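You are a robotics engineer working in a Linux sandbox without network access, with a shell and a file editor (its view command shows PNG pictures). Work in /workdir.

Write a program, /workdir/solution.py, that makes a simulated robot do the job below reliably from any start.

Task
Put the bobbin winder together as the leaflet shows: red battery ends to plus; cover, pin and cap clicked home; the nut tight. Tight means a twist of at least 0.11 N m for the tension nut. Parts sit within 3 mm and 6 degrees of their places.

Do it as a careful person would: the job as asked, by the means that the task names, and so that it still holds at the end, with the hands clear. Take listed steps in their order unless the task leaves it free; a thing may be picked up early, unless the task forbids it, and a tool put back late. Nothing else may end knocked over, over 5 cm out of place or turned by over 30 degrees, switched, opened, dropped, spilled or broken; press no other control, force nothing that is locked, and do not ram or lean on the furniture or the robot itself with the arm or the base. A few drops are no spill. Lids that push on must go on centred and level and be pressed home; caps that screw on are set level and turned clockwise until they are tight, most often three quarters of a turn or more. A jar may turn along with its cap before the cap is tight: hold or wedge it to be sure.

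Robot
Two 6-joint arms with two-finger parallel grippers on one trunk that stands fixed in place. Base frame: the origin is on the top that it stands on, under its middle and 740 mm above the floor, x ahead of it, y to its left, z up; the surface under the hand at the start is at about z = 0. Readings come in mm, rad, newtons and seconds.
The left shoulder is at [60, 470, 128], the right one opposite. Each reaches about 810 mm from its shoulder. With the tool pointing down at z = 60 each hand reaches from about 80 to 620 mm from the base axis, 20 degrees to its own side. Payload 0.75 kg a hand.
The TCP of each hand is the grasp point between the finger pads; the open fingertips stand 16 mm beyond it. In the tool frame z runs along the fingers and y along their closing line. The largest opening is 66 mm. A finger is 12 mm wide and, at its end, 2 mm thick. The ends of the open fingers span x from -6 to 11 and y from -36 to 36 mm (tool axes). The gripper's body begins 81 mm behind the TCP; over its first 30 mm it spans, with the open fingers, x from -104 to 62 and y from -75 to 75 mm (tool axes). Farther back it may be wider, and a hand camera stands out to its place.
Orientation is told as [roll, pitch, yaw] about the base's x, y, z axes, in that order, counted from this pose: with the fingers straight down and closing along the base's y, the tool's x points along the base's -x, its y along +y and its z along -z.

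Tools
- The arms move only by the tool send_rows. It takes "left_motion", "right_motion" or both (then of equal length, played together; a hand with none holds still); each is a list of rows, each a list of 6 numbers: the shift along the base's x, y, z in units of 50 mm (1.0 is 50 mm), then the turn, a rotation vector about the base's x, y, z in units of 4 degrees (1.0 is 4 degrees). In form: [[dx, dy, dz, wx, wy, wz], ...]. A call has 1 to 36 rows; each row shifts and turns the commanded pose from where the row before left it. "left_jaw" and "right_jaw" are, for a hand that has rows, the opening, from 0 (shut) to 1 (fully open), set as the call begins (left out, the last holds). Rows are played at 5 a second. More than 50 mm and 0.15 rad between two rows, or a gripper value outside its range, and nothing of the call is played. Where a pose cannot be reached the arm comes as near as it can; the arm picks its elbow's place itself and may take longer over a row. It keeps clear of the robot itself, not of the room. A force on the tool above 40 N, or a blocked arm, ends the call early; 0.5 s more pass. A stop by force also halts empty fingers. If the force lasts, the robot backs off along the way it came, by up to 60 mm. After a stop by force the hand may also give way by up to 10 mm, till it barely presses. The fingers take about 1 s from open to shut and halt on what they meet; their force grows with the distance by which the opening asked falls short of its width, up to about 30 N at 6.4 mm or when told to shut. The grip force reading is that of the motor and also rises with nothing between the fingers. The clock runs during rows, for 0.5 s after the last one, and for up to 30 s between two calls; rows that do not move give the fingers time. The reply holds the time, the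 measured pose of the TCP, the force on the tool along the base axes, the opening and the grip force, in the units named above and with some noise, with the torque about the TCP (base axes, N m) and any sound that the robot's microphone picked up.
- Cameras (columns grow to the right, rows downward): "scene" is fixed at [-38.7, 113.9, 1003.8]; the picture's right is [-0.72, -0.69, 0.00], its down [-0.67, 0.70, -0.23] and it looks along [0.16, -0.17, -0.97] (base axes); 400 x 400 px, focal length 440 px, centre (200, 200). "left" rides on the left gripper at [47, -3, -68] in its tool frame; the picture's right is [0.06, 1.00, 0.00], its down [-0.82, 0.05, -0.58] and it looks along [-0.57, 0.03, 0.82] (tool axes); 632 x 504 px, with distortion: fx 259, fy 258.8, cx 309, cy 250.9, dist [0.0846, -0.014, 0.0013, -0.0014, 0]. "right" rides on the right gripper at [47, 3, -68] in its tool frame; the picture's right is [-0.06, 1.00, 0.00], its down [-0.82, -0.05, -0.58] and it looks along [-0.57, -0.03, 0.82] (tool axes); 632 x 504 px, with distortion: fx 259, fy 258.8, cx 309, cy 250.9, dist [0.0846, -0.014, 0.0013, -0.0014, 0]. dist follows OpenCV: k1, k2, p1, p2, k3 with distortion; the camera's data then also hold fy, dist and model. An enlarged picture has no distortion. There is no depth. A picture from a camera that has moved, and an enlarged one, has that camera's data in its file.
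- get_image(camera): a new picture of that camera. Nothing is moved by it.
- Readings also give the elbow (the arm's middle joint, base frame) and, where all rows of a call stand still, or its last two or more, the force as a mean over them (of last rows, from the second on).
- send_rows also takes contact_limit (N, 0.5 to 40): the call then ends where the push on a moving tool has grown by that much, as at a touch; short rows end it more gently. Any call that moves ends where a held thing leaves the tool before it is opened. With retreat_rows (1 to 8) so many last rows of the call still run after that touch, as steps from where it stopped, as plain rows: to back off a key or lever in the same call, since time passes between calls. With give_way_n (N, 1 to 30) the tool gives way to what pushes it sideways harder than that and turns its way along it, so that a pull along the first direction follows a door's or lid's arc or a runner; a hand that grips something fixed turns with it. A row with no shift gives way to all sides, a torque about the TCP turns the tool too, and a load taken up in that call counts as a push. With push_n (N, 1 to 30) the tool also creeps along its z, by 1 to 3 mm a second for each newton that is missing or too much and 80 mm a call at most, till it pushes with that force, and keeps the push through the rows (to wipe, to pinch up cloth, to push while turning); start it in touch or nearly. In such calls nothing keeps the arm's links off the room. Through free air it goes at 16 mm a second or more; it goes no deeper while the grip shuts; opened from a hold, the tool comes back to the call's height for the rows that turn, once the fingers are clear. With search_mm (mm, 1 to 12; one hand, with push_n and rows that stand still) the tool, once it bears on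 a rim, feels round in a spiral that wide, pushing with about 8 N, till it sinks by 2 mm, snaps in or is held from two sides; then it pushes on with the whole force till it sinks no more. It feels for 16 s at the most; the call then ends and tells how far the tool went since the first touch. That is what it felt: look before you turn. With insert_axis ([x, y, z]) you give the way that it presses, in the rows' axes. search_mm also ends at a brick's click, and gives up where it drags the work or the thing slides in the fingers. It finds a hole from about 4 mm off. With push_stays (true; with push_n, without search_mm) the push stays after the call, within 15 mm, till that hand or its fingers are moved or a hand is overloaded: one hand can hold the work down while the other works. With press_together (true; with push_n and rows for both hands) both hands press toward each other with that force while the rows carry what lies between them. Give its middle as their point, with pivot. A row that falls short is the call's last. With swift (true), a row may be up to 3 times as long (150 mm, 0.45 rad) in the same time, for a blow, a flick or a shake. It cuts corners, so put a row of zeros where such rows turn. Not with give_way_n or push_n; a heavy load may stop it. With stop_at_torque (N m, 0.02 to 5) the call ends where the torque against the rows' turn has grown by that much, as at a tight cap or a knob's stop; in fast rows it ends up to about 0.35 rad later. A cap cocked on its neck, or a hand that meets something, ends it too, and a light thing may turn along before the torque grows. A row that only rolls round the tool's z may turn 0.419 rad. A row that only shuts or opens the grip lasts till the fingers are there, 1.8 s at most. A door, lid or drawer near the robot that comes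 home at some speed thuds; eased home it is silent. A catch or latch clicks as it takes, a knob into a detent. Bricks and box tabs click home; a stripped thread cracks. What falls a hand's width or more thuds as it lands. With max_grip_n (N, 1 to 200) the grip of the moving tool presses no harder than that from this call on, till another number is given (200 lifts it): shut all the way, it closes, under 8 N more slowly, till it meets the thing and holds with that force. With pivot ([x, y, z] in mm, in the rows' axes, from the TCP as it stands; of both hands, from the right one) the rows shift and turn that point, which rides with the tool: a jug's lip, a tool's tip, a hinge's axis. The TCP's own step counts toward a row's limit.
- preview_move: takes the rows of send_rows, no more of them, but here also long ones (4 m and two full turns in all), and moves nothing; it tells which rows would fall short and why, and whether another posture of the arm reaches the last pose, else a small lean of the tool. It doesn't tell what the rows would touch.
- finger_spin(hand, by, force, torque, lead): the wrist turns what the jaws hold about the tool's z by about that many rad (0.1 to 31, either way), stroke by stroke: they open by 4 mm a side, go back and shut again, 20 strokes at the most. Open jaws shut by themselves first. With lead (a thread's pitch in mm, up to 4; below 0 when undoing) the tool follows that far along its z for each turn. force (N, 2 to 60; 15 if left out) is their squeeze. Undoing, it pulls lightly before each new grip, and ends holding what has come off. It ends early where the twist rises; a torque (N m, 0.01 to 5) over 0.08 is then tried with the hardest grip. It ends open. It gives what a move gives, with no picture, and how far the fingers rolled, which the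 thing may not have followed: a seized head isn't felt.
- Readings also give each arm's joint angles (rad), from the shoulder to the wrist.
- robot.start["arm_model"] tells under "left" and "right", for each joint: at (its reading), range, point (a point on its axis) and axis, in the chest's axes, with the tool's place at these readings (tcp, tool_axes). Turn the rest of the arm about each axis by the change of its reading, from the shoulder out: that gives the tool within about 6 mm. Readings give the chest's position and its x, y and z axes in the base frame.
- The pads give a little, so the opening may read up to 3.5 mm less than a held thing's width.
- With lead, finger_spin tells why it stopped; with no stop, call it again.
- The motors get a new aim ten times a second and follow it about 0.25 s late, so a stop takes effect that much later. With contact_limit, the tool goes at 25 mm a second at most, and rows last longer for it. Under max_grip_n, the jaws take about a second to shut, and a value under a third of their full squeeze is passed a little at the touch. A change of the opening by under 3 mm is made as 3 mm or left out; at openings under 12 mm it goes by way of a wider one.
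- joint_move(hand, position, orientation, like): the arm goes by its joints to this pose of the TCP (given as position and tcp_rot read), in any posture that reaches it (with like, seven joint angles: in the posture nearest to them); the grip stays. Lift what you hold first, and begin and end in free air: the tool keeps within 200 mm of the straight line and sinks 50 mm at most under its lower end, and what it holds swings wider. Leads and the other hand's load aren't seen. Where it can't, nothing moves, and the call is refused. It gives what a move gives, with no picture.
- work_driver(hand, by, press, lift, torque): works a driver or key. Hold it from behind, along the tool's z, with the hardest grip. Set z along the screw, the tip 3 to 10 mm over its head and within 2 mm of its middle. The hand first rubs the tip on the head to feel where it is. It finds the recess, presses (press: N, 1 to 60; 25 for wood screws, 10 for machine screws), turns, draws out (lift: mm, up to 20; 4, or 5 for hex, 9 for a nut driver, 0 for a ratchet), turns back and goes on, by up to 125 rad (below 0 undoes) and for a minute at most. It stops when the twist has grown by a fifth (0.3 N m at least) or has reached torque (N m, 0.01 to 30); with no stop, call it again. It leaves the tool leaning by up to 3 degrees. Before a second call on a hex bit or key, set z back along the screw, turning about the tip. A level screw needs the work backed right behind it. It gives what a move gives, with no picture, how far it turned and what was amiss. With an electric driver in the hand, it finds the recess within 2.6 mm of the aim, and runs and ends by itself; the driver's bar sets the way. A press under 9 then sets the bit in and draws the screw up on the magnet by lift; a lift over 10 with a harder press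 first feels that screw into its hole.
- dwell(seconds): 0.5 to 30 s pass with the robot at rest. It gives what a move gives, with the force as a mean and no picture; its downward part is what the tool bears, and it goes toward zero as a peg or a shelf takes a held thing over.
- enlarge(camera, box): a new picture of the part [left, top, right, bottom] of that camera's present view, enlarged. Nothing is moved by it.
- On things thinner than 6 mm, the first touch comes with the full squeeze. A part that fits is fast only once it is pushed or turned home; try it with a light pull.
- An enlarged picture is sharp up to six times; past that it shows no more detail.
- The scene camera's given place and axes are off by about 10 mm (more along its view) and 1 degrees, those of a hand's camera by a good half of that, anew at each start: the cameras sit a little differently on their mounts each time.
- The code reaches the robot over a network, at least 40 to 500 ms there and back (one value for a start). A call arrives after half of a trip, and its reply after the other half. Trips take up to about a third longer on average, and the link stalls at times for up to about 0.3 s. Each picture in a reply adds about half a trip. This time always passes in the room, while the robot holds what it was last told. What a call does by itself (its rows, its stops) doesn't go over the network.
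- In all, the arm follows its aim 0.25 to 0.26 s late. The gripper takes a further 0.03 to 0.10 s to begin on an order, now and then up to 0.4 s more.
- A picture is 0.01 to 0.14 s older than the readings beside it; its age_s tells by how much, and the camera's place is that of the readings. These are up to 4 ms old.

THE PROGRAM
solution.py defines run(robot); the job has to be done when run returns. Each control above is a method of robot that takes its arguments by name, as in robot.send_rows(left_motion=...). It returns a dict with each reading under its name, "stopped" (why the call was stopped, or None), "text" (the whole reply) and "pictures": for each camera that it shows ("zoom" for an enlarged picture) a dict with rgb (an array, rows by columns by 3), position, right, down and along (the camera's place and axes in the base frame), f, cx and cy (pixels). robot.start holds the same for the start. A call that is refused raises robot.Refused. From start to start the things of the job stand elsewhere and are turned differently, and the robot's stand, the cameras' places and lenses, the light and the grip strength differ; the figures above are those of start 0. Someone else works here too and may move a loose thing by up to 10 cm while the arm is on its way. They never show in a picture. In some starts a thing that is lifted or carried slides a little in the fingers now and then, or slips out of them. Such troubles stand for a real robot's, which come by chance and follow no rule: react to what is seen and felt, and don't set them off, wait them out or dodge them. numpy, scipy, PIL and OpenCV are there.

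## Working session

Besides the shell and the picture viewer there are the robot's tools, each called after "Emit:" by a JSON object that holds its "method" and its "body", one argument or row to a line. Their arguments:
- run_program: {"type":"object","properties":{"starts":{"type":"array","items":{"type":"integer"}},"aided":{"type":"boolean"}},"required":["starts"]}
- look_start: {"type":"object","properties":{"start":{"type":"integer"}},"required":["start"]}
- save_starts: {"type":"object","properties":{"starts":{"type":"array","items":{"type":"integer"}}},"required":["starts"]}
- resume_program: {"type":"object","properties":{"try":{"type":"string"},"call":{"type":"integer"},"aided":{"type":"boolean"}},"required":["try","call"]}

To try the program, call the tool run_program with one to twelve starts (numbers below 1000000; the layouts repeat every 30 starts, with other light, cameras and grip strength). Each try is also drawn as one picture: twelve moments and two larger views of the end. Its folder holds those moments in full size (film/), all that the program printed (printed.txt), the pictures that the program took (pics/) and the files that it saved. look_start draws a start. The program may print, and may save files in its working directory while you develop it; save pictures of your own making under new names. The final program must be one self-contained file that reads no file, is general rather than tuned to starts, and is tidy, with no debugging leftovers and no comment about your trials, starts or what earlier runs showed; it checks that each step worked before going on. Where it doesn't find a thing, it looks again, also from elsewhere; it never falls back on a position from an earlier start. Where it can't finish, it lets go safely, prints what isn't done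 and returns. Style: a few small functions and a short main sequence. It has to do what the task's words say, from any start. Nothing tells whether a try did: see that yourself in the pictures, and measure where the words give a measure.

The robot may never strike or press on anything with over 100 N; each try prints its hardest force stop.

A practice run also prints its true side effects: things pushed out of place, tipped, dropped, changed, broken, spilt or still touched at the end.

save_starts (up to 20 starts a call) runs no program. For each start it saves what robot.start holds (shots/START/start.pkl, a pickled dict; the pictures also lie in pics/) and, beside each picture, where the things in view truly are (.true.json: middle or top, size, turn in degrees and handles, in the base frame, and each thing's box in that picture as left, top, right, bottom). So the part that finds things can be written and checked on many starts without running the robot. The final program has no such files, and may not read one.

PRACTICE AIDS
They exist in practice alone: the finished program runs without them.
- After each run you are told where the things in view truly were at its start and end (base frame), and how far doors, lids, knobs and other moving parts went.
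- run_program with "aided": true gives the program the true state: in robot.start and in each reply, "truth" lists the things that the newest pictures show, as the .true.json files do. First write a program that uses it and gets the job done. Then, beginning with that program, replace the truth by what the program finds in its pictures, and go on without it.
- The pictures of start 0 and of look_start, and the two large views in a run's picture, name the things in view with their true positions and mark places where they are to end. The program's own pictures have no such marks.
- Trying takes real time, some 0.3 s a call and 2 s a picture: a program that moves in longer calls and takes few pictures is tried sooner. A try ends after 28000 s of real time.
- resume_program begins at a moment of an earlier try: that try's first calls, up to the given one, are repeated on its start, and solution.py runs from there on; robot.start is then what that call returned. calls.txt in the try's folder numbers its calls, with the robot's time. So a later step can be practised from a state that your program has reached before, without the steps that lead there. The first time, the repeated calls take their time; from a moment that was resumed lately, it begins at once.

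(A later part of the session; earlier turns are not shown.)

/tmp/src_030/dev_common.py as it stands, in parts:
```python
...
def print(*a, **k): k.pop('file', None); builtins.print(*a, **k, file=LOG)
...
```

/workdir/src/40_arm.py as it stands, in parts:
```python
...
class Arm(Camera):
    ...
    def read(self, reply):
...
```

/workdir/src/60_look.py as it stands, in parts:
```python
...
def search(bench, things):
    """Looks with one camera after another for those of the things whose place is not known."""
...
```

```bash
cd /workdir && cp -r src /tmp/src_031; grep -n "SETBACK\|leant\|left the tool\|^take\|^install\|^set_down\|^drag" runs/031_start76/log.txt | cut -c1-260 | tail -50; echo ------; grep -n "SETBACK\|leant\|left the tool\|^take\|^install\|^set_down\|^drag" runs/031_start80/log.txt | cut -c1-260 | tail -40
```

```text
37:take relay left first battery 2.5 lean 10 t=107 cpu=69
45:set_down left  t=205 cpu=71 call=109
47:take fit left first battery 2.4 lean 0 t=205 cpu=72
57:install first battery  t=249 cpu=73 call=141
59:take relay left second battery 3.3 lean 25 t=249 cpu=76
67:set_down left  t=287 cpu=78 call=160
69:take fit left second battery 2.8 lean 5 t=287 cpu=79
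79:install second battery  t=340 cpu=80 call=196
81:take relay right cover 6.5 lean 20 t=340 cpu=87
89:set_down right  t=390 cpu=89 call=218
91:take fit left cover 2.9 lean 0 t=390 cpu=89
102:install cover  t=460 cpu=91 call=260
104:take relay right spool 1.6 lean 0 t=460 cpu=92
112:set_down right  t=509 cpu=94 call=281
114:take relay right pin 2.9 lean 10 t=509 cpu=94
124:take fit left pin 1.0 lean 0 t=567 cpu=96
137:install pin  t=635 cpu=97 call=359
139:take fit left rest 4.5 lean 10 t=635 cpu=98
150:install rest  t=705 cpu=100 call=405
152:take fit left spool 1.0 lean 0 t=705 cpu=100
163:install spool  t=777 cpu=102 call=453
165:take relay right cap 10.3 lean 45 t=777 cpu=103
167:SETBACK the cap is not where it was
169:    ! r 796 459 ['the right upper arm leant on something, up to 47 N', 'hardest press of base, trunk or arm so far: 47 N', 'stopped in row 24 (right hand): the arm was blocked (upper arm on something outside); the commanded pose is now the measured one']
170:SETBACK the right arm was stopped
172:    ! r 798 460 ['the right upper arm leant on something, up to 47 N', 'hardest press of base, trunk or arm so far: 47 N', 'stopped in row 7 (right hand): the arm was blocked (upper arm on something outside); the commanded pose is now the measured one']
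173:SETBACK the right arm was stopped
175:    ! r 801 461 ['the right upper arm leant on something, up to 43 N', 'hardest press of base, trunk or arm so far: 47 N', 'stopped in row 7 (right hand): the arm was blocked (upper arm on something outside); the commanded pose is now the measured one']
176:SETBACK the right arm was stopped
184:SETBACK the cap cannot be gripped where it seems to be
194:SETBACK the cap cannot be gripped where it seems to be
200:SETBACK the cap cannot be gripped where it seems to be
206:SETBACK the cap cannot be gripped where it seems to be
208:SETBACK the cap could not be fitted
------
59:install second battery  t=244 cpu=64 call=155
61:take relay right cover 2.2 lean 0 t=244 cpu=66
69:set_down right  t=295 cpu=68 call=177
71:take fit left cover 2.4 lean 0 t=295 cpu=68
86:install cover  t=368 cpu=70 call=232
88:take relay right spool 1.0 lean 0 t=368 cpu=71
90:SETBACK the spool is not where it was
95:take relay right spool 1.1 lean 0 t=393 cpu=76
103:set_down right  t=433 cpu=77 call=279
105:take relay right pin 1.3 lean 0 t=433 cpu=77
115:take fit left pin 2.1 lean 0 t=501 cpu=79
127:install pin  t=556 cpu=80 call=353
129:take relay right rest 2.4 lean 0 t=556 cpu=83
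137:set_down right  t=596 cpu=85 call=373
139:take fit left rest 1.6 lean 0 t=596 cpu=85
150:install rest  t=675 cpu=87 call=423
152:take fit left spool 1.1 lean 0 t=675 cpu=87
163:install spool  t=743 cpu=90 call=471
165:take fit left cap 7.1 lean 21 t=743 cpu=90
177:install cap  t=788 cpu=92 call=506
179:take fit left first disc 5.7 lean 10 t=788 cpu=93
190:install first disc  t=844 cpu=95 call=545
192:take relay right second disc 1.7 lean 0 t=844 cpu=97
200:set_down right  t=878 cpu=99 call=565
202:take fit left second disc 1.9 lean 0 t=878 cpu=99
222:SETBACK the second disc does not go into its seat
240:SETBACK the second disc does not go into its seat
246:set_down left  t=1293 cpu=104 call=867
248:take fit left second disc 2.5 lean 0 t=1293 cpu=105
257:    ! l 1324 893 ['stopped in row 4 (left hand): the held thing left the tool; the commanded pose is now the measured one']
258:SETBACK the left arm was stopped
261:    ! l 1329 894 ['stopped in row 18 (left hand): the held thing left the tool; the commanded pose is now the measured one']
262:SETBACK the left arm was stopped
264:SETBACK the second disc has slipped out
270:SETBACK the second disc cannot be gripped where it seems to be
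288:SETBACK the second disc cannot be gripped where it seems to be
294:SETBACK the second disc cannot be gripped where it seems to be
313:SETBACK not found: second disc
336:SETBACK the second disc cannot be gripped where it seems to be
338:SETBACK the second disc could not be fitted
```

```bash
cd /workdir && for d in runs/031_*; do echo "$d: $(grep -c SETBACK $d/log.txt) setbacks; $(tail -1 $d/log.txt | cut -c1-60)"; grep SETBACK $d/log.txt | sort | uniq -c | sort -rn | head -5; done
```

```text
runs/031_start116: 1 setbacks;   real 2414 cpu 155 sim 1300.1 {'send_rows': (570, 1653), 'j
      1 SETBACK the left arm was stopped
runs/031_start58: 1 setbacks;   real 2224 cpu 114 sim 1244.4 {'send_rows': (586, 1653), 'j
      1 SETBACK the left arm was stopped
runs/031_start59: 1 setbacks;   real 2388 cpu 102 sim 1382.8 {'send_rows': (629, 1814), 'j
      1 SETBACK the left arm was stopped
runs/031_start60: 1 setbacks;   real 2802 cpu 117 sim 1632.8 {'send_rows': (649, 2170), 'j
      1 SETBACK the left arm was stopped
runs/031_start61: 2 setbacks;   real 2414 cpu 121 sim 1355.1 {'send_rows': (592, 1775), 'j
      1 SETBACK the rest is not where it was
      1 SETBACK the left arm was stopped
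runs/031_start72: 3 setbacks;   real 3148 cpu 155 sim 1680.5 {'send_rows': (689, 1949), 'j
      1 SETBACK the nut is not where it was
      1 SETBACK the left arm was stopped
      1 SETBACK not found: nut
runs/031_start73: 1 setbacks;   real 2566 cpu 125 sim 1429.2 {'send_rows': (521, 1771), 'j
      1 SETBACK the left arm was stopped
runs/031_start74: 2 setbacks;   real 2347 cpu 130 sim 1323.1 {'send_rows': (571, 1679), 'j
      1 SETBACK the left arm was stopped
      1 SETBACK the bobbin is not where it was
runs/031_start76: 9 setbacks;   real 1515 cpu 129 sim 837.4 {'send_rows': (322, 884), 'joi
      4 SETBACK the cap cannot be gripped where it seems to be
      3 SETBACK the right arm was stopped
      1 SETBACK the cap is not where it was
      1 SETBACK the cap could not be fitted
runs/031_start80: 12 setbacks;   real 3138 cpu 163 sim 1580.1 {'send_rows': (722, 2100), 'j
      4 SETBACK the second disc cannot be gripped where it seems to be
      2 SETBACK the second disc does not go into its seat
      2 SETBACK the left arm was stopped
      1 SETBACK the spool is not where it was
      1 SETBACK the second disc has slipped out
runs/031_start85: 1 setbacks;   real 2491 cpu 130 sim 1428.6 {'send_rows': (601, 1854), 'j
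      1 SETBACK the left arm was stopped
runs/031_start86: 2 setbacks;   real 3341 cpu 414 sim 1728.2 {'send_rows': (611, 1844), 'j
      1 SETBACK the left arm was stopped
      1 SETBACK not found: cover
```

```bash
cd /workdir && sed -n 163,210p runs/031_start76/log.txt | cut -c1-330; echo; sed -n 190,275p runs/031_start80/log.txt | cut -c1-420
```

```text
install spool  t=777 cpu=102 call=453
-- advance cap call 453 t=777
take relay right cap 10.3 lean 45 t=777 cpu=103
  [068] measure r cap q=0.13 s=1.0 at (4.2,-150.3,7.7) tilt 29.6 d=(17.9,-17,-0.3,29.2,-0.6,0)
SETBACK the cap is not where it was
Trying again: the cap is not where it was.
    ! r 796 459 ['the right upper arm leant on something, up to 47 N', 'hardest press of base, trunk or arm so far: 47 N', 'stopped in row 24 (right hand): the arm was blocked (upper arm on something outside); the commanded pose is now the measured one']
SETBACK the right arm was stopped
Trying again: the right arm was stopped.
    ! r 798 460 ['the right upper arm leant on something, up to 47 N', 'hardest press of base, trunk or arm so far: 47 N', 'stopped in row 7 (right hand): the arm was blocked (upper arm on something outside); the commanded pose is now the measured one']
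SETBACK the right arm was stopped
Trying again: the right arm was stopped.
    ! r 801 461 ['the right upper arm leant on something, up to 43 N', 'hardest press of base, trunk or arm so far: 47 N', 'stopped in row 7 (right hand): the arm was blocked (upper arm on something outside); the commanded pose is now the measured one']
SETBACK the right arm was stopped
Trying again: the right arm was stopped.
    ! r 805 462 ['hardest press of base, trunk or arm so far: 47 N']
    ! r 806 463 ['hardest press of base, trunk or arm so far: 47 N']
  [069] measure s cap q=0.08 s=1.0 at (275.6,-33.9,14) tilt 9.2 d=(-0.4,-1.4,-1,7.5,-5.2,0)
  [070] measure s cap q=0.96 s=1.0 at (-24.6,-93.8,9.3) tilt 0.2 d=(0,0.4,0.9,1.6,-0.1,0)
search_small scene [('cap', [-25.0, -94.0, 9.0])] t=806 cpu=110 call=485
-- advance cap call 485 t=806
SETBACK the cap cannot be gripped where it seems to be
Trying again: the cap cannot be gripped where it seems to be.
    ! r 822 486 ['hardest press of base, trunk or arm so far: 47 N']
    ! r 823 487 ['hardest press of base, trunk or arm so far: 47 N']
  [071] measure r cap q=0.12 s=1.0 at (273.4,-29.3,16.6) tilt 1.7 d=(-5.2,-3.2,1.6,-1.2,-1.3,0)
  [072] measure r cap q=0.78 s=1.0 at (-23.5,-95.3,0.3) tilt 1.5 d=(-0.7,0.2,-0.5,0.4,0.4,0)
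search_small right [('cap', [-24.0, -95.0, 0.0])] t=823 cpu=115 call=505
    ! r 836 506 ['hardest press of base, trunk or arm so far: 47 N']
    ! r 837 507 ['hardest press of base, trunk or arm so far: 47 N']
-- advance cap call 507 t=837
SETBACK the cap cannot be gripped where it seems to be
Trying again: the cap cannot be gripped where it seems to be.
  [073] measure s cap q=0.07 s=1.0 at (275.7,-34,14.1) tilt 9.0 d=(-0.4,-1.2,-0.9,7.5,-5,0)
  [074] measure s cap q=0.96 s=1.0 at (-24.6,-93.8,9.3) tilt 0.2 d=(0,0.4,1.2,1.1,-1,0)
search_small scene [('cap', [-25.0, -94.0, 9.0])] t=837 cpu=122 call=529
-- advance cap call 529 t=837
SETBACK the cap cannot be gripped where it seems to be
Trying again: the cap cannot be gripped where it seems to be.
  [075] measure s cap q=0.07 s=1.0 at (275.7,-34,14.1) tilt 9.0 d=(-0.4,-1.2,-0.9,7.4,-5,0)
  [076] measure s cap q=0.95 s=1.0 at (-24.6,-93.8,9.4) tilt 0.2 d=(0,0.3,0.8,1.2,-0.7,0)
search_small scene [('cap', [-25.0, -94.0, 9.0])] t=837 cpu=128 call=551
-- advance cap call 551 t=837
SETBACK the cap cannot be gripped where it seems to be
Trying again: the cap cannot be gripped where it seems to be.
SETBACK the cap could not be fitted
Stopped: the cap could not be fitted. Not fitted: cap, first disc, second disc, spring, nut, bobbin
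  real 1515 cpu 129 sim 837.4 {'send_rows': (322, 884), 'joint_move': (47, 55), 'get_image': (22, 41), 'enlarge': (160, 227)}

install first disc  t=844 cpu=95 call=545
-- advance second disc call 545 t=844
take relay right second disc 1.7 lean 0 t=844 cpu=97
  [078] measure r second disc q=0.88 s=1.0 at (309.7,-137.1,16) tilt 0.0 d=(-0.7,0,0,0,0,0)
    lower r (-0.5,-0.9,9.5|2) (0.9,0.4,1.7|1) (1.1,0.6,0.5|3)
    width 23.9 25 22.5
-- advance second disc call 556 t=863
    width 23.9 25 22.7
  [079] measure_held r second disc q=0.88 s=0.9 at (277.9,-0.1,40.8) tilt 0.1 d=(0,0.2,1.6,0.2,0,0)
    lower r (-0.5,-0.5,10.9|2) (-0.0,0.8,4.3|2) (-0.1,0.8,4.0|14)
set_down right  t=878 cpu=99 call=565
-- advance second disc call 565 t=878
take fit left second disc 1.9 lean 0 t=878 cpu=99
  [080] measure l second disc q=0.87 s=1.0 at (280.4,2.4,0.2) tilt 0.0 d=(-0.2,3,0.2,0,0,0)
    lower l (-0.2,0.2,10.2|3) (-0.2,-0.4,1.8|2) (-0.2,-0.3,1.2|11)
    width 23.9 25 22.8
-- advance second disc call 579 t=902
    width 23.9 25 22.5
  [081] measure_held l second disc q=0.97 s=0.9 at (239.6,139.4,124.8) tilt 0.7 d=(-0.3,0.1,1.5,0,-0.4,0)
  [082] measure_body l  q=0.92 s=0.2 at (208.2,152.8,0.1) tilt 0.1 d=(0.5,-1,-1.1,-0.6,0.1,0.1)
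  [083] measure_post l  q=0.67 s=1.0 at (242.8,140.6,84.1) tilt 0.1 d=(2.7,-2.7,0,0,0,0)
    lower l (0.7,-0.5,39.2|2) (0.0,0.7,35.4|2) (-0.8,0.2,34.0|7)
    lower l (-1.5,0.3,38.2|3) (0.0,-0.4,34.6|2) (0.0,-0.3,34.3|2) (0.2,-0.4,33.8|8)
    lower l (-0.4,0.2,38.3|3) (-0.4,-0.3,34.7|3) (-0.3,-0.5,33.9|6) (-0.2,-0.5,33.8|7)
    lower l (0.0,0.2,38.1|2) (0.3,-0.3,34.8|2) (-0.1,-0.4,33.8|7)
    lower l (-0.5,-0.2,38.2|2) (-0.8,0.6,34.9|2) (-1.0,0.6,33.8|6) (-1.0,0.6,33.7|8)
    lower l (-1.6,0.0,38.6|2) (-0.3,-1.0,34.7|2) (-0.4,-1.0,33.7|7)
    lower l (-0.6,-0.4,38.2|2) (-0.6,-0.2,34.5|3) (-0.6,-0.4,33.4|7)
    lower l (-1.1,-0.1,38.2|4) (-0.7,-0.5,34.4|3) (-0.6,-0.2,33.8|8)
    lower l (-1.1,0.3,36.4|2) (-0.6,-0.5,33.9|3) (-0.6,-0.4,33.5|5) (-0.6,-0.5,33.4|7)
    lower l (-1.3,-0.5,38.0|2) (-1.5,-0.4,34.4|2) (-1.4,-0.3,33.2|8)
    lower l (-0.7,0.1,37.5|4) (-0.9,0.2,34.6|2) (-1.1,0.7,32.4|2) (-0.8,-0.1,31.5|8)
SETBACK the second disc does not go into its seat
Trying again: the second disc does not go into its seat.
-- advance second disc call 703 t=1069
    width 23.9 25 23.1
  [084] measure_held l second disc q=0.64 s=0.9 at (239.6,137.6,123.2) tilt 0.5 d=(-0.8,0,1.6,0,-0.3,0)
  [085] measure_body l  q=0.92 s=0.2 at (207.9,152.9,0.1) tilt 0.1 d=(0.1,0.3,0,-0.1,0,0)
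  [086] measure_post l  q=0.79 s=1.0 at (239.5,138.3,84.2) tilt 0.2 d=(-0.5,-0.5,0,0,0,0)
    lower l (0.3,0.1,38.0|2) (0.3,0.4,34.4|3) (0.2,0.3,33.5|3) (0.5,-0.1,32.5|2) (0.0,0.1,31.3|2) (-0.2,0.7,30.3|3) (-0.5,0.9,29.1|8)
    lower l (-0.2,-0.5,38.2|3) (0.1,-1.1,34.4|3) (-0.1,-0.6,33.4|3) (0.1,-0.5,31.8|2) (-0.0,-0.5,30.6|2) (-0.3,-0.6,29.7|4) (-0.1,-0.4,28.0|7)
    lower l (-0.4,0.0,38.2|2) (-0.2,-0.5,34.5|2) (-0.5,0.5,32.5|2) (-0.4,0.6,32.1|4) (-0.4,0.5,31.7|7)
    lower l (-0.4,-0.4,37.9|2) (-0.0,-0.8,33.8|2) (0.0,-0.6,33.3|3) (0.4,-0.5,32.8|5) (0.7,-0.5,32.1|7)
    lower l (-1.0,0.3,37.0|2) (-0.5,-0.7,33.7|1) (-0.9,-1.0,32.3|4) (-1.0,-1.1,31.9|5) (-1.0,-0.6,31.2|9)
    lower l (-1.0,-0.3,37.2|2) (0.1,-1.4,35.5|4) (0.3,-1.8,35.0|6) (0.3,-2.0,32.6|3) (0.3,-2.1,32.0|4) (0.4,-1.9,30.6|4) (0.5,-2.1,29.3|11)
    lower l (-0.8,-0.2,36.7|2) (-1.1,0.6,33.6|3) (-0.6,0.2,31.6|9)
    lower l (-0.5,-0.3,36.9|3) (-0.0,-0.9,35.2|4) (0.3,-1.6,33.5|4) (0.7,-1.7,32.8|4) (1.2,-1.0,30.8|4) (1.4,-0.8,29.4|10)
    lower l (-0.9,-0.2,36.7|2) (-0.9,0.4,33.3|3) (-1.2,-0.3,31.6|8)
    lower l (-0.5,-0.2,37.8|2) (-0.6,-0.3,33.5|3) (-0.2,-0.5,32.6|6) (0.0,-0.3,32.3|7)
    lower l (-1.8,-0.7,36.8|1) (-1.0,-1.5,34.0|4) (-0.8,-1.3,33.1|3) (-1.2,-1.2,31.4|3) (-1.1,-1.2,30.0|5) (-1.2,-1.1,29.5|10)
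SETBACK the second disc does not go into its seat
Trying again: the second disc does not go into its seat.
-- advance second disc call 858 t=1276
    width 23.9 25 22.2
  [087] measure_held l second disc q=0.62 s=0.9 at (277.8,-1.5,37.9) tilt 0.1 d=(0.2,0.1,0.7,-0.1,-0.3,0)
    lower l (-0.8,-0.1,12.8|1) (-0.2,-1.4,7.0|5) (0.2,-1.6,3.9|12)
set_down left  t=1293 cpu=104 call=867
-- advance second disc call 867 t=1293
take fit left second disc 2.5 lean 0 t=1293 cpu=105
  [088] measure l second disc q=0.91 s=1.0 at (280.4,-1.8,0.1) tilt 0.0 d=(0.7,2.1,0.1,0,0,0)
    lower l (-0.2,-0.2,10.0|2) (-0.6,0.1,1.5|2) (-0.6,0.1,1.2|10)
    width 23.9 25 22.6
-- advance second disc call 876 t=1305
    width 23.9 25 22.6
  [089] measure_held l second disc q=0.95 s=0.9 at (239.8,139.7,124.8) tilt 0.6 d=(-0.5,0.1,1,0,0.4,0)
  [090] measure_body l  q=0.85 s=0.2 at (207.8,153,0.3) tilt 0.2 d=(0,0.2,0.2,0.1,0.2,-0.2)
  [091] measure_post l  q=0.77 s=1.0 at (239.2,138.4,84.4) tilt 0.2 d=(-0.6,-0.3,0,0,0,0)
    ! l 1324 893 ['stopped in row 4 (left hand): the held thing left the tool; the commanded pose is now the measured one']
SETBACK the left arm was stopped
    lower l (-0.4,0.6,37.7|2) (-0.3,-0.2,35.1|2) (-0.0,-0.8,33.4|2) (-0.2,-0.3,32.1|2) (-0.3,-0.2,31.0|1) (-0.3,-0.2,29.4|2) (-0.1,-0.7,26.5|2)
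Trying again: the left arm was stopped.
    ! l 1329 894 ['stopped in row 18 (left hand): the held thing left the tool; the commanded pose is now the measured one']
SETBACK the left arm was stopped
Trying again: the left arm was stopped.
SETBACK the second disc has slipped out
the second disc has slipped out
  [092] measure s second disc q=0.17 s=1.0 at (306,-143,16) tilt 0.0 d=(5.1,-3.1,0,0,0,0)
  [093] measure s second disc q=0.84 s=1.0 at (267.5,110.2,36) tilt 0.0 d=(0.2,0.2,0,0,0,0)
search_small scene [('second disc', [268.0, 110.0, 36.0])] t=1335 cpu=109 call=919
-- advance second disc call 919 t=1335
SETBACK the second disc cannot be gripped where it seems to be
Trying again: the second disc cannot be gripped where it seems to be.
  [094] measure r second disc q=0.12 s=1.0 at (308.7,-137.4,16) tilt 0.0 d=(-0.6,-0.4,0,0,0,0)
search_small right [('second disc', None)] t=1345 cpu=111 call=936
search_small right [('second disc', None)] t=1355 cpu=112 call=946
search_small right [('second disc', None)] t=1365 cpu=113 call=955
```

```bash
cd /workdir && ls runs | wc -l; for f in $(grep -l "left the tool\|slipped out" runs/*/log.txt runs/*/printed.txt 2>/dev/null); do echo "== $f"; grep -B12 "left the tool\|has slipped out" $f | grep "^take\|left the tool\|slipped\|^-- adv" | cut -c1-170 | head -8; done; ls runs/031_start80 | grep -v "^f[0-9]\|^s[0-9]\|^t[0-9]"; cat runs/031_start80/printed.txt | tail -20
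```

```text
99
== runs/031_start80/log.txt
-- advance second disc call 867 t=1293
take fit left second disc 2.5 lean 0 t=1293 cpu=105
-- advance second disc call 876 t=1305
    ! l 1324 893 ['stopped in row 4 (left hand): the held thing left the tool; the commanded pose is now the measured one']
    ! l 1329 894 ['stopped in row 18 (left hand): the held thing left the tool; the commanded pose is now the measured one']
SETBACK the second disc has slipped out
the second disc has slipped out
== runs/023_start28/printed.txt
    ! l 142 ['stopped in row 4 (left hand): the held thing left the tool; the commanded pose is now the measured one']
    ! l 144 ['stopped in row 5 (left hand): the held thing left the tool; the commanded pose is now the measured one']
== runs/031_start80/printed.txt
1329s c894 the second disc has slipped out
calls.txt
film
film.png
log.txt
pics
printed.txt
solution.py
381s c237 the spool is not where it was
1064s c702 the second disc does not go into its seat
1329s c894 the second disc has slipped out
1335s c919 the second disc cannot be gripped where it seems to be
1507s c1221 not found: second disc
1580s c1327 the second disc could not be fitted
```

```bash
cd /workdir && python - <<'E'
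import glob,re
n=0;big=[]
for f in sorted(glob.glob('runs/*/log.txt')+glob.glob('runs/*/printed.txt')):
    for l in open(f):
        m=re.search(r'measure_held (\w) (.*?) q=([\d.]+).*d=\((.*)\)',l)
        if m:
            try: d=[float(x) for x in m[4].split(',')]
            except: continue
            n+=1
            if abs(d[2])>2.6 or abs(d[0])>2.6 or abs(d[1])>2.6 or float(m[3])<0.4: big.append((f.split('/')[1],m[1],m[2],m[3],d))
print(n,len(big))
for b in big: print(*b)
E
grep -n -B14 -A6 "left the tool" runs/023_start28/printed.txt | cut -c1-220 | head -50
```

```text
865 163
026_start0 l first battery 0.92 [2.7, 0.0, 1.1, 0.0, -1.9, -0.1]
027_start2 l spool 0.27 [-0.7, 0.1, 0.6, 0.4, -1.2, 0.0]
027_start2 l spool 0.28 [-0.4, 0.1, -0.5, 0.0, -1.2, 0.0]
027_start2 l spool 0.51 [0.0, 0.2, -4.3, 0.3, -0.9, 0.0]
027_start21 l first battery 0.87 [-1.4, 0.3, 2.9, 0.0, 1.5, -0.3]
027_start21 l first battery 0.96 [-3.4, 0.0, 3.5, 0.0, 15.2, -0.1]
027_start21 l first battery 1.00 [-3.1, 0.0, 3.2, -0.1, 14.8, -0.2]
028_start30 l first battery 0.95 [1.6, 2.5, 6.1, 0.0, -1.2, 0.1]
028_start30 r second battery 0.90 [-1.0, -0.8, 4.8, 0.1, 0.2, -0.1]
028_start30 l second battery 0.99 [1.2, 2.8, 6.0, 0.0, -0.8, 0.0]
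028_start30 l cover 0.89 [-0.4, -0.6, 4.3, -0.2, 0.1, 0.7]
028_start30 l cover 0.93 [1.9, -0.5, 10.2, 0.4, 1.4, -0.1]
028_start30 r spool 0.67 [-1.2, 0.4, 2.9, -0.2, -0.7, 0.0]
028_start30 r pin 1.00 [-0.2, 0.3, 3.2, -0.3, -0.5, 0.0]
028_start30 r spool 0.71 [-0.5, 0.2, 2.9, 0.0, -0.6, 0.0]
028_start31 r second battery 0.89 [-0.3, -0.9, 5.7, 0.0, 0.4, -0.1]
028_start31 r cover 0.89 [-9.1, -0.3, 3.7, -0.1, 1.3, -0.9]
028_start31 l cover 0.86 [0.8, 0.2, 9.6, 0.0, -0.1, 0.2]
028_start31 r nut 0.85 [0.0, -1.0, 3.8, -0.1, 0.1, 0.0]
028_start32 r second battery 0.97 [0.5, 0.9, 3.7, 0.0, -0.3, 0.1]
028_start32 l cover 0.91 [-0.6, -0.7, 5.6, 0.2, 0.4, 0.0]
028_start32 r pin 0.94 [-0.3, 0.4, 3.1, 0.2, -0.6, 0.0]
028_start32 l rest 0.91 [-1.3, 0.3, 3.0, 0.0, -0.4, 0.0]
028_start32 r cap 0.84 [-1.4, 0.7, 4.0, 0.0, 0.4, 0.0]
028_start32 r bobbin 0.98 [-0.7, 1.0, 4.3, -0.1, 0.0, 0.0]
028_start32 l bobbin 0.84 [1.5, 0.2, 3.1, 0.0, 0.1, 0.0]
028_start33 r first battery 0.91 [0.0, 2.1, 8.2, 0.0, 0.7, -0.1]
028_start33 l second battery 0.88 [0.7, 0.2, 4.8, 0.0, 0.5, 0.0]
028_start33 l second battery 0.90 [-2.8, -0.5, 5.2, -0.1, 1.9, -0.1]
028_start33 r cover 0.83 [0.9, -0.1, 6.6, -0.3, 0.4, -0.2]
028_start33 l cover 0.87 [-2.0, -0.9, 7.3, 0.1, 0.5, -0.1]
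028_start33 r spool 0.71 [-1.2, 0.4, 2.7, -0.2, -0.2, 0.0]
028_start33 r pin 0.90 [0.1, -0.7, 3.1, -0.4, -0.5, 0.0]
028_start33 l rest 0.81 [-0.4, -1.0, 5.3, 0.3, 0.1, 0.0]
028_start33 l spool 0.68 [-0.2, -0.6, 8.1, 0.1, -0.6, 0.0]
028_start33 l cap 0.78 [1.0, -0.5, 2.9, 0.2, 0.4, 0.0]
028_start33 r nut 0.85 [0.2, 0.4, 4.2, 0.1, 0.1, 0.0]
028_start33 l nut 0.74 [-0.9, -1.0, 3.9, -0.2, -0.1, 0.0]
028_start33 r bobbin 0.96 [-1.1, 0.3, 10.5, 0.1, -0.1, 0.0]
028_start34 r first battery 0.91 [1.5, 0.1, 8.1, 0.0, -1.5, -0.3]
028_start34 l first battery 0.96 [-0.7, -0.1, 5.7, 0.1, 1.9, 0.2]
028_start34 r second battery 0.88 [0.4, -0.4, 2.7, 0.0, -0.4, -0.1]
028_start34 r cover 0.95 [-0.8, 0.0, 4.5, -0.1, 0.4, -0.3]
028_start34 l cover 0.96 [-2.4, -1.0, 10.8, 0.3, 0.2, -0.3]
028_start34 l cover 0.98 [-3.0, -1.4, 10.2, 0.0, -5.4, 0.2]
028_start34 l spool 0.67 [-2.4, -1.8, 3.0, -1.0, 1.1, 0.1]
028_start34 l second disc 0.23 [3.0, 0.6, -2.6, -0.1, 0.7, 0.0]
028_start34 l second disc 0.28 [-1.1, -0.6, 0.8, 0.1, 0.0, 0.0]
028_start34 l second disc 0.34 [1.6, 0.5, -1.8, 0.0, 0.7, 0.0]
028_start34 r nut 0.88 [-0.9, -0.1, 5.1, -0.1, -0.2, 0.0]
028_start35 l first battery 0.99 [-1.9, 0.2, 3.5, -0.1, 1.1, 0.1]
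028_start35 l second battery 0.99 [-1.7, 0.0, 9.2, -0.1, 1.3, 0.0]
028_start35 l cover 0.96 [-0.3, 0.1, 4.4, 0.0, 0.2, 0.2]
028_start35 r pin 0.89 [-0.5, -0.8, 2.7, -0.2, -0.2, 0.0]
028_start35 l rest 0.09 [-0.9, 0.6, 0.2, 0.0, 0.0, 0.0]
028_start35 l rest 0.07 [-0.4, 0.2, -0.7, 0.0, 0.0, 0.0]
028_start35 l rest 0.09 [0.2, -0.5, 0.5, 0.0, 0.0, 0.0]
028_start35 l rest 0.96 [-3.3, -0.1, 2.1, 0.2, 0.4, 0.0]
028_start35 l first disc 0.29 [-1.7, 0.0, 2.5, -0.1, -0.2, 0.0]
028_start35 l first disc 0.27 [-0.1, 0.0, -0.3, 0.0, -0.1, 0.0]
028_start35 l first disc 0.88 [-0.6, 0.2, 2.7, -0.6, 0.1, 0.0]
028_start35 r bobbin 0.83 [-0.6, 0.0, 4.6, -0.2, -0.3, 0.0]
028_start36 l second battery 1.00 [-2.7, -0.9, 3.2, 0.0, 1.3, -0.1]
028_start36 l second battery 0.99 [-1.8, -1.6, 3.1, 0.1, 2.2, 0.1]
028_start36 r cover 0.97 [0.3, -0.3, 4.7, 0.0, 0.7, 0.3]
028_start36 r rest 0.88 [-0.2, 0.4, 7.9, 0.2, -0.3, 0.0]
028_start36 l second disc 0.93 [0.0, -0.8, 2.7, -0.2, -0.2, 0.0]
028_start36 r nut 0.86 [0.1, 0.4, 4.2, 0.0, 0.3, 0.0]
028_start36 l nut 0.84 [0.8, -0.8, 3.2, 0.1, 0.0, 0.0]
028_start37 r second battery 0.90 [-0.3, -0.6, 4.0, 0.0, -0.3, -0.1]
028_start37 l second battery 0.96 [-0.3, 0.0, 4.7, -0.1, 2.1, 0.1]
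028_start37 r cover 0.73 [0.4, 0.7, 9.8, -0.1, 0.8, 0.0]
028_start37 l bobbin 0.82 [-0.8, 0.1, 4.0, 0.2, -0.2, 0.0]
028_start38 r first battery 0.95 [2.3, 0.4, 3.1, 0.1, -1.4, 0.2]
028_start38 l first battery 0.94 [2.6, 1.4, 7.4, -0.1, -1.5, 0.1]
028_start38 r second battery 0.92 [1.0, -1.9, 6.2, 0.0, 0.7, 0.3]
028_start38 l second battery 0.92 [1.4, -0.1, 4.7, -0.1, -1.1, 0.1]
028_start38 l spool 0.72 [-0.5, -0.3, 7.3, -0.1, -1.0, -0.1]
028_start38 r nut 0.75 [-1.3, -0.8, 4.4, 0.1, 0.1, 0.0]
028_start38 l bobbin 0.87 [0.0, -0.6, 3.8, 0.3, 0.0, 0.0]
028_start39 r first battery 1.00 [2.0, 1.2, 6.0, -0.1, -1.7, -0.3]
028_start39 l second battery 0.88 [-0.8, 0.7, -2.7, 0.0, -0.7, 0.5]
028_start39 l cover 0.95 [0.5, 0.6, 9.8, 0.1, 0.4, 0.3]
028_start39 l cap 0.77 [1.2, 0.0, 3.5, -0.4, 0.5, 0.0]
028_start39 l first disc 0.91 [0.2, 0.4, 3.6, -0.1, 0.7, 0.0]
028_start39 r nut 0.90 [-1.1, -0.6, 2.9, 0.0, 0.1, 0.0]
028_start39 l nut 0.85 [0.7, 0.2, 3.6, 0.1, 0.1, 0.0]
028_start39 l bobbin 0.69 [0.8, -0.1, 3.2, 0.1, -0.1, 0.0]
028_start40 l first battery 0.81 [-1.1, 0.3, 4.5, 0.0, 2.1, -0.3]
028_start40 l first battery 0.81 [-0.9, 0.1, 4.6, 0.0, 2.0, -0.2]
028_start40 l first battery 0.95 [-0.4, 0.2, 13.0, 0.0, 1.6, -0.3]
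028_start40 l second battery 0.90 [-1.5, -0.3, 3.0, 0.0, 2.4, -0.2]
028_start40 r cover 0.92 [0.1, 0.4, 10.2, 0.0, 0.3, 0.0]
028_start40 r spool 0.75 [0.1, -0.6, -2.9, 0.0, -1.2, 0.0]
028_start40 l rest 0.92 [-0.4, 1.5, 4.3, 0.0, -0.5, 0.0]
028_start40 l spool 0.66 [0.0, 1.1, 3.5, 0.0, -0.6, 0.0]
028_start40 r cap 0.51 [-1.9, 0.6, 2.8, 0.1, 0.3, 0.0]
028_start40 l cap 0.82 [0.4, 1.1, 5.6, 0.0, 0.1, 0.0]
028_start40 l nut 0.83 [0.1, 0.3, 3.5, 0.1, 0.2, 0.0]
028_start41 l first battery 0.95 [-3.2, 0.8, 2.7, 0.0, 2.1, 0.2]
028_start41 r cover 0.90 [-0.5, -0.3, 10.8, 0.1, 0.4, 0.1]
028_start41 l cover 0.90 [-0.2, 0.2, 11.8, 0.1, 0.6, 0.3]
028_start41 r pin 0.96 [-0.1, 0.2, 4.6, 0.1, -0.9, 0.0]
028_start41 l pin 0.83 [-2.0, 0.2, 2.7, 0.2, -0.5, 0.0]
028_start41 l rest 0.93 [-0.9, 0.0, 2.9, 0.1, -0.3, 0.0]
028_start41 l cap 0.75 [-0.7, 0.0, 6.4, 0.0, 0.2, 0.0]
028_start41 l nut 0.73 [0.4, 0.1, 3.3, -0.1, 0.1, 0.0]
028_start41 r bobbin 0.87 [0.1, 0.1, 4.0, 0.0, 0.0, 0.0]
028_start41 l bobbin 0.80 [1.1, 0.4, 5.0, -0.1, -0.1, 0.0]
029_start42 l first battery 0.88 [-1.8, -0.1, 3.2, 0.0, 1.9, 0.3]
029_start42 r pin 0.93 [0.8, -0.2, 3.1, -0.1, -0.3, 0.0]
029_start42 l rest 0.89 [-1.2, -0.2, 3.4, 0.1, 0.0, 0.0]
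029_start42 l second disc 0.85 [0.2, -0.2, 4.2, 0.3, 0.1, 0.0]
029_start43 l first battery 0.83 [-1.4, 0.0, 4.6, 0.0, 2.0, 0.2]
029_start44 r pin 0.74 [-1.1, -0.3, 2.7, -0.3, -0.1, 0.0]
029_start45 r first battery 0.90 [0.0, 1.9, 2.9, -0.1, 0.2, 0.0]
029_start45 l first battery 0.83 [-1.5, 0.1, 2.9, -0.1, 2.1, -0.1]
029_start45 l second disc 0.72 [-0.2, 0.1, 2.8, 0.3, 0.3, 0.0]
030_start46 l rest 0.86 [-0.8, 0.1, -8.4, -0.1, 0.4, 0.0]
030_start46 l second disc 0.95 [-0.6, 0.0, 3.3, -0.1, 0.3, 0.0]
030_start47 l cover 0.98 [-0.6, 0.0, -3.5, -0.2, 0.6, -0.1]
030_start47 r spool 0.87 [1.1, -0.2, -3.4, -0.1, -1.5, 0.0]
030_start48 r second battery 0.91 [-0.3, 1.7, 2.8, 0.0, 0.7, 0.0]
030_start48 l second battery 0.96 [0.9, -0.2, 2.7, 0.1, -1.3, 0.0]
030_start48 r rest 0.93 [-0.7, -0.1, 2.7, 0.0, 0.0, 0.0]
030_start49 r cap 0.87 [1.5, -0.1, 3.9, 0.0, -0.2, 0.0]
030_start50 l first battery 0.99 [-3.6, 0.0, 2.5, 0.0, 1.5, 0.2]
030_start51 l first battery 1.00 [-2.6, 0.0, 2.8, 0.0, 1.1, 0.0]
030_start52 l first battery 0.87 [-1.0, 0.0, 2.9, -0.1, 2.2, 0.1]
030_start52 l second battery 0.85 [0.0, 0.1, 2.7, 0.1, 0.8, 0.1]
030_start52 r pin 0.94 [-0.9, -0.1, 2.7, 0.0, -0.8, 0.0]
030_start52 l pin 0.97 [-1.9, 0.2, 2.8, 0.2, 0.2, 0.0]
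030_start53 l pin 0.98 [3.2, 0.2, 3.7, 0.2, -0.7, 0.0]
030_start53 l spool 0.77 [-0.1, 0.2, 3.8, 0.3, -0.8, 0.0]
030_start53 l bobbin 0.88 [-0.8, 0.0, 2.7, 0.0, 0.0, 0.0]
030_start54 l first battery 0.88 [-1.1, -0.1, 3.4, 0.1, 1.9, 0.4]
030_start54 r spool 0.84 [2.8, -0.4, 0.8, -0.3, -2.0, 0.0]
030_start55 r first battery 0.93 [0.9, -0.2, 3.3, 0.0, -2.4, -0.5]
030_start56 l first battery 0.93 [-0.6, 0.2, 3.2, -0.1, 2.5, 0.3]
030_start57 r first battery 0.89 [-0.1, 3.1, 2.6, 0.0, 1.1, 0.2]
030_start57 r second battery 0.90 [-0.5, -0.5, 2.7, 0.0, 0.9, 0.2]
030_start57 r spool 0.63 [0.0, 0.1, 2.9, -0.1, -0.6, 0.1]
030_start57 l second disc 0.90 [-2.3, 0.2, 8.0, 0.1, 0.7, 0.0]
031_start116 l first battery 0.99 [-1.2, 0.0, 4.0, -0.1, 2.0, 0.2]
031_start116 l pin 0.84 [-0.5, 0.0, 2.9, 0.0, -0.2, 0.0]
031_start116 l first disc 0.93 [0.7, 0.1, 2.7, 0.1, 0.0, 0.0]
031_start59 r first battery 0.93 [0.9, 0.2, 3.5, 0.0, -2.0, 0.0]
031_start59 l first battery 0.87 [-2.4, 0.1, 3.3, 0.0, 1.3, 0.1]
031_start59 r pin 0.91 [-1.1, 0.4, 2.8, 0.3, -0.9, 0.0]
031_start60 r pin 0.94 [-1.8, 0.5, 3.1, 0.5, 0.2, 0.0]
031_start61 l first battery 0.97 [-1.4, 0.2, 3.1, 0.0, 1.0, -0.3]
031_start61 r second battery 0.90 [-0.2, -1.6, 3.0, 0.0, 0.7, 0.1]
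031_start61 r spool 0.88 [-0.1, -0.4, 3.1, -0.2, 1.3, -0.1]
031_start72 r second battery 0.91 [0.1, -1.3, 3.2, 0.0, -0.4, -0.2]
031_start72 r pin 0.84 [-0.4, 0.4, 2.8, 0.3, -0.2, 0.0]
031_start73 l first battery 0.85 [-3.0, 0.2, 5.4, -0.1, 2.0, -0.1]
031_start73 l second disc 0.91 [-0.1, 0.2, 4.6, -0.1, 0.0, 0.0]
031_start73 r bobbin 0.92 [0.2, -0.1, -5.0, 0.0, -0.1, 0.0]
031_start80 l second battery 0.98 [-3.2, 0.1, 3.7, 0.1, 1.8, -0.2]
031_start80 l pin 0.89 [0.0, 0.2, 3.1, 0.0, -0.2, 0.0]
031_start85 r spring 0.65 [-3.5, 0.4, -2.8, 0.0, 0.2, 0.0]
031_start86 r cover 0.58 [-3.3, 0.0, 0.0, -0.3, -0.3, -0.4]
031_start86 l rest 0.88 [-3.1, 0.0, 2.9, -0.2, -0.1, 0.0]
14-  [012] sight l body q=0.94 at [263.8 171.4   0.7] tilt 0.5 d=[ 0.  0. -0.  0. -0.  0.] 0.5s
15-  [013] sight l body q=0.94 at [262.3 172.3  -0.2] tilt 0.2 d=[-0. -0. -0. -0.  0. -0.] 0.6s
16-  [014] sight l body q=0.94 at [263.7 172.    0.3] tilt 0.2 d=[ 0. -0. -0. -0.  0. -0.] 0.6s
17-  [015] sight l tray q=0.79 at [ 276.6 -144.4   -1.7] tilt 0.2 d=[-0. -0. -0. -0. -0. -0.] 0.8s
18-  [016] sight l tray q=0.78 at [ 276.7 -143.6   -0.8] tilt 0.2 d=[-0.1  0.   0.  -0.  -0.  -0. ] 0.9s
19-[ 1.03  0.09 -0.4  -3.7   2.07 -1.  ] [0.82 0.05 0.44] [-0.4  -0.46 -0.01]
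20-[ 0.05 -0.94  1.01 -1.81 -0.76  3.42] [ 0.2  -0.02  0.32] [ 0.15 -0.51  0.03]
21-[261.72 174.06] -139.93500836730783 [ 276.75 -142.95] -92.53486221749624
22-first disc direct 3.419600631988807
23-  [017] measure l first disc q=0.93 at [306.9 -44.3  18.8] tilt 0.0 d=[-0.8  0.7  2.8  0.  -0.  -0. ] 1.3s
24-    lower l (-0.7,0.2,8.3|2) (-0.5,0.3,2.8|1) (-0.3,0.1,0.3|2)
25-    width 24.4 25 10.3
26-  [018] measure_held l first disc q=0.95 at [242.8 203.5 123.9] tilt 2.1 d=[ 0.1 -0.   0.3  0.1 -2.2  0. ] 1.6s
27-  [019] measure_body l  q=0.56 at [263.6 173.   -0.2] tilt 0.0 d=[ 0.7  0.7 -0.2 -0.   0.   0. ] 3.7s
28:    ! l 142 ['stopped in row 4 (left hand): the held thing left the tool; the commanded pose is now the measured one']
29-    lower l (-0.0,-0.4,42.2|3) (-0.2,0.1,38.3|5) (0.2,-0.4,36.0|5) (0.3,-0.5,34.3|7) (0.5,-0.8,27.7|7)
30-Traceback (most recent call last):
31-  File "solution.py", line 1106, in run
32-    try: install(bench, bench.things[name])
33-         ~~~~~~~^^^^^^^^^^^^^^^^^^^^^^^^^^^
34-  File "solution.py", line 1003, in install
--
41-    arm.lower(goal, tip, stops, lead + 3)
42-    ~~~~~~~~~^^^^^^^^^^^^^^^^^^^^^^^^^^^^
43-  File "solution.py", line 1074, in lower
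44-    try: r = _lower(self, goal, point, *a, **k)
45-             ~~~~~~^^^^^^^^^^^^^^^^^^^^^^^^^^^^
46-  File "solution.py", line 522, in lower
47-    self.send([self.leading(q, motion) for q in path])
48-    ~~~~~~~~~^^^^^^^^^^^^^^^^^^^^^^^^^^^^^^^^^^^^^^^^^
49-  File "solution.py", line 1072, in m
50-    def m(*b, **c): mv(*b, **c); log.append(np.r_[change(goal @ shift(*point), self.pose @ shift(*point))[:3], self.load])
51-                    ~~^^^^^^^^^
52-  File "solution.py", line 473, in send
53-    raise Setback(f"the {self.name} arm was stopped")
54-<run_path>.Setback: the left arm was stopped
55:    ! l 144 ['stopped in row 5 (left hand): the held thing left the tool; the commanded pose is now the measured one']
56-Traceback (most recent call last):
57-  File "<frozen runpy>", line 203, in _run_module_as_main
58-  File "<frozen runpy>", line 88, in _run_code
61-  File "solution.py", line 1110, in run
```

```bash
cd /workdir && python - <<'E'
import glob,re,collections
S=collections.defaultdict(list)
for f in sorted(glob.glob('runs/03[01]*/log.txt')):
    L=open(f).read().split('\n'); part=None
    for i,l in enumerate(L):
        m=re.search(r'measure_held l (.*?) q=',l)
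        if m and i+1<len(L) and 'measure_body' in L[i+1]:
            j=i+2; post=None
            if 'measure_post' in L[j]: post=re.search(r'q=([\d.]+).*d=\((.*?),(.*?),',L[j]).groups(); j+=1
            n=0
            while j<len(L) and (L[j].startswith('    lower') or 'measure_held' in L[j]): n+=L[j].startswith('    lower'); j+=1
            S[m[1]].append((n,f.split('/')[1][:3]+'_'+f.split('start')[1].split('/')[0],post))
for k,v in S.items(): print(k,len(v),[x for x in v if x[0]!=1])
E
grep -h "is not where\|has moved" -B3 runs/0{28,29,30,31}*/log.txt | grep "^take" | cut -c1-60; grep -n "cap" runs/031_start76/log.txt | head -5 | cut -c1-600
```

```text
first battery 24 [(3, '031_60', None)]
second battery 24 [(5, '030_47', None)]
cover 27 [(3, '030_47', None), (11, '030_50', None), (11, '030_50', None), (11, '030_50', None), (11, '030_50', None), (2, '030_50', None), (2, '030_55', None), (2, '030_57', None), (3, '031_58', None), (7, '031_59', None), (3, '031_60', None), (3, '031_72', None), (3, '031_80', None)]
pin 23 []
rest 24 [(11, '030_46', ('0.30', '-0.4', '-0.8')), (3, '030_46', ('0.47', '1', '-1.2'))]
spool 23 [(4, '031_74', ('0.00', '0', '0'))]
cap 22 [(2, '030_49', ('0.46', '1.7', '-1.5')), (0, '030_51', ('0.97', '-2.6', '2.1')), (0, '030_54', ('0.48', '-3.2', '0.7')), (8, '030_57', ('0.47', '1.5', '2.5')), (0, '031_116', ('0.73', '2.4', '0.6')), (0, '031_58', ('0.79', '-0.1', '3.2')), (0, '031_74', ('0.00', '0', '0')), (0, '031_80', ('0.83', '-2.3', '-1.9'))]
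first disc 22 []
second disc 24 [(2, '030_46', ('0.75', '-0.1', '0')), (5, '030_49', ('0.68', '0.2', '0.4')), (5, '031_60', ('0.47', '-1.1', '-0.4')), (5, '031_72', ('0.67', '-0.1', '-0.2')), (11, '031_80', ('0.67', '2.7', '-2.7')), (11, '031_80', ('0.79', '-0.5', '-0.5')), (0, '031_80', ('0.77', '-0.6', '-0.3')), (3, '031_85', ('0.74', '0', '0'))]
spring 21 []
nut 21 [(3, '030_49', ('0.58', '-0.3', '0')), (4, '030_51', ('0.74', '1', '0.9')), (3, '031_58', ('0.85', '-0.5', '-0.4')), (6, '031_72', ('0.52', '-1.1', '2.9'))]
bobbin 21 [(2, '030_55', ('1.00', '0.1', '0'))]
take fit left pin 0.9 lean 0 t=743 cpu=82
take relay right spring 2.5 lean 0 t=878 cpu=90
take fit left spring 10.1 lean 30 t=897 cpu=95
take fit left spring 11.0 lean 30 t=921 cpu=99
take fit left pin 1.4 lean 0 t=515 cpu=63
take relay right spring 10.9 lean 45 t=919 cpu=83
take fit left cover 5.9 lean 0 t=512 cpu=93
take relay right cover 22.5 lean 21 t=532 cpu=111
take fit left pin 1.0 lean 0 t=699 cpu=127
take fit left nut 1.9 lean 0 t=1262 cpu=133
take fit left pin 1.1 lean 0 t=521 cpu=85
take fit left cover 2.4 lean 0 t=327 cpu=71
take fit left cover 3.8 lean 0 t=1284 cpu=82
take relay right cover 9.0 lean 8 t=342 cpu=59
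take fit left pin 1.2 lean 0 t=593 cpu=74
take fit left pin 1.1 lean 0 t=612 cpu=75
take fit left pin 1.1 lean 0 t=538 cpu=65
take fit left cap 1.9 lean 0 t=788 cpu=84
take fit left cover 12.9 lean 0 t=389 cpu=124
take fit left rest 1.9 lean 0 t=608 cpu=88
take relay right nut 1.7 lean 5 t=1084 cpu=116
take fit left bobbin 1.8 lean 0 t=1232 cpu=124
take relay right cap 10.3 lean 45 t=777 cpu=103
take relay right spool 1.0 lean 0 t=368 cpu=71
25:  [021] measure s cap q=0.07 s=1.0 at (275.8,-33.9,14.1) tilt 9.4 d=(-0.5,-1.2,-0.9,8,-5,0)
33:  [029] measure s cap q=0.97 s=1.0 at (22.1,-167.4,8.2) tilt 0.4 d=(0.2,0,-0.3,-0.9,-1.2,0)
35:search_small scene [('first battery', [153.0, -52.0, 8.0]), ('second battery', [98.0, -56.0, 8.0]), ('cover', [118.0, -210.0, 8.0]), ('pin', [291.0, -235.0, 8.0]), ('rest', [282.0, -99.0, 15.0]), ('spool', [412.0, -283.0, -0.0]), ('cap', [22.0, -167.0, 8.0]), ('first disc', [213.0, -38.0, 16.0]), ('second disc', [216.0, -89.0, 16.0]), ('spring', [233.0, -138.0, 8.0]), ('nut', [222.0, -189.0, 8.0]), ('bobbin', [225.0, -239.0, 14.0])] t=107 cpu=65 call=88
164:-- advance cap call 453 t=777
165:take relay right cap 10.3 lean 45 t=777 cpu=103
```

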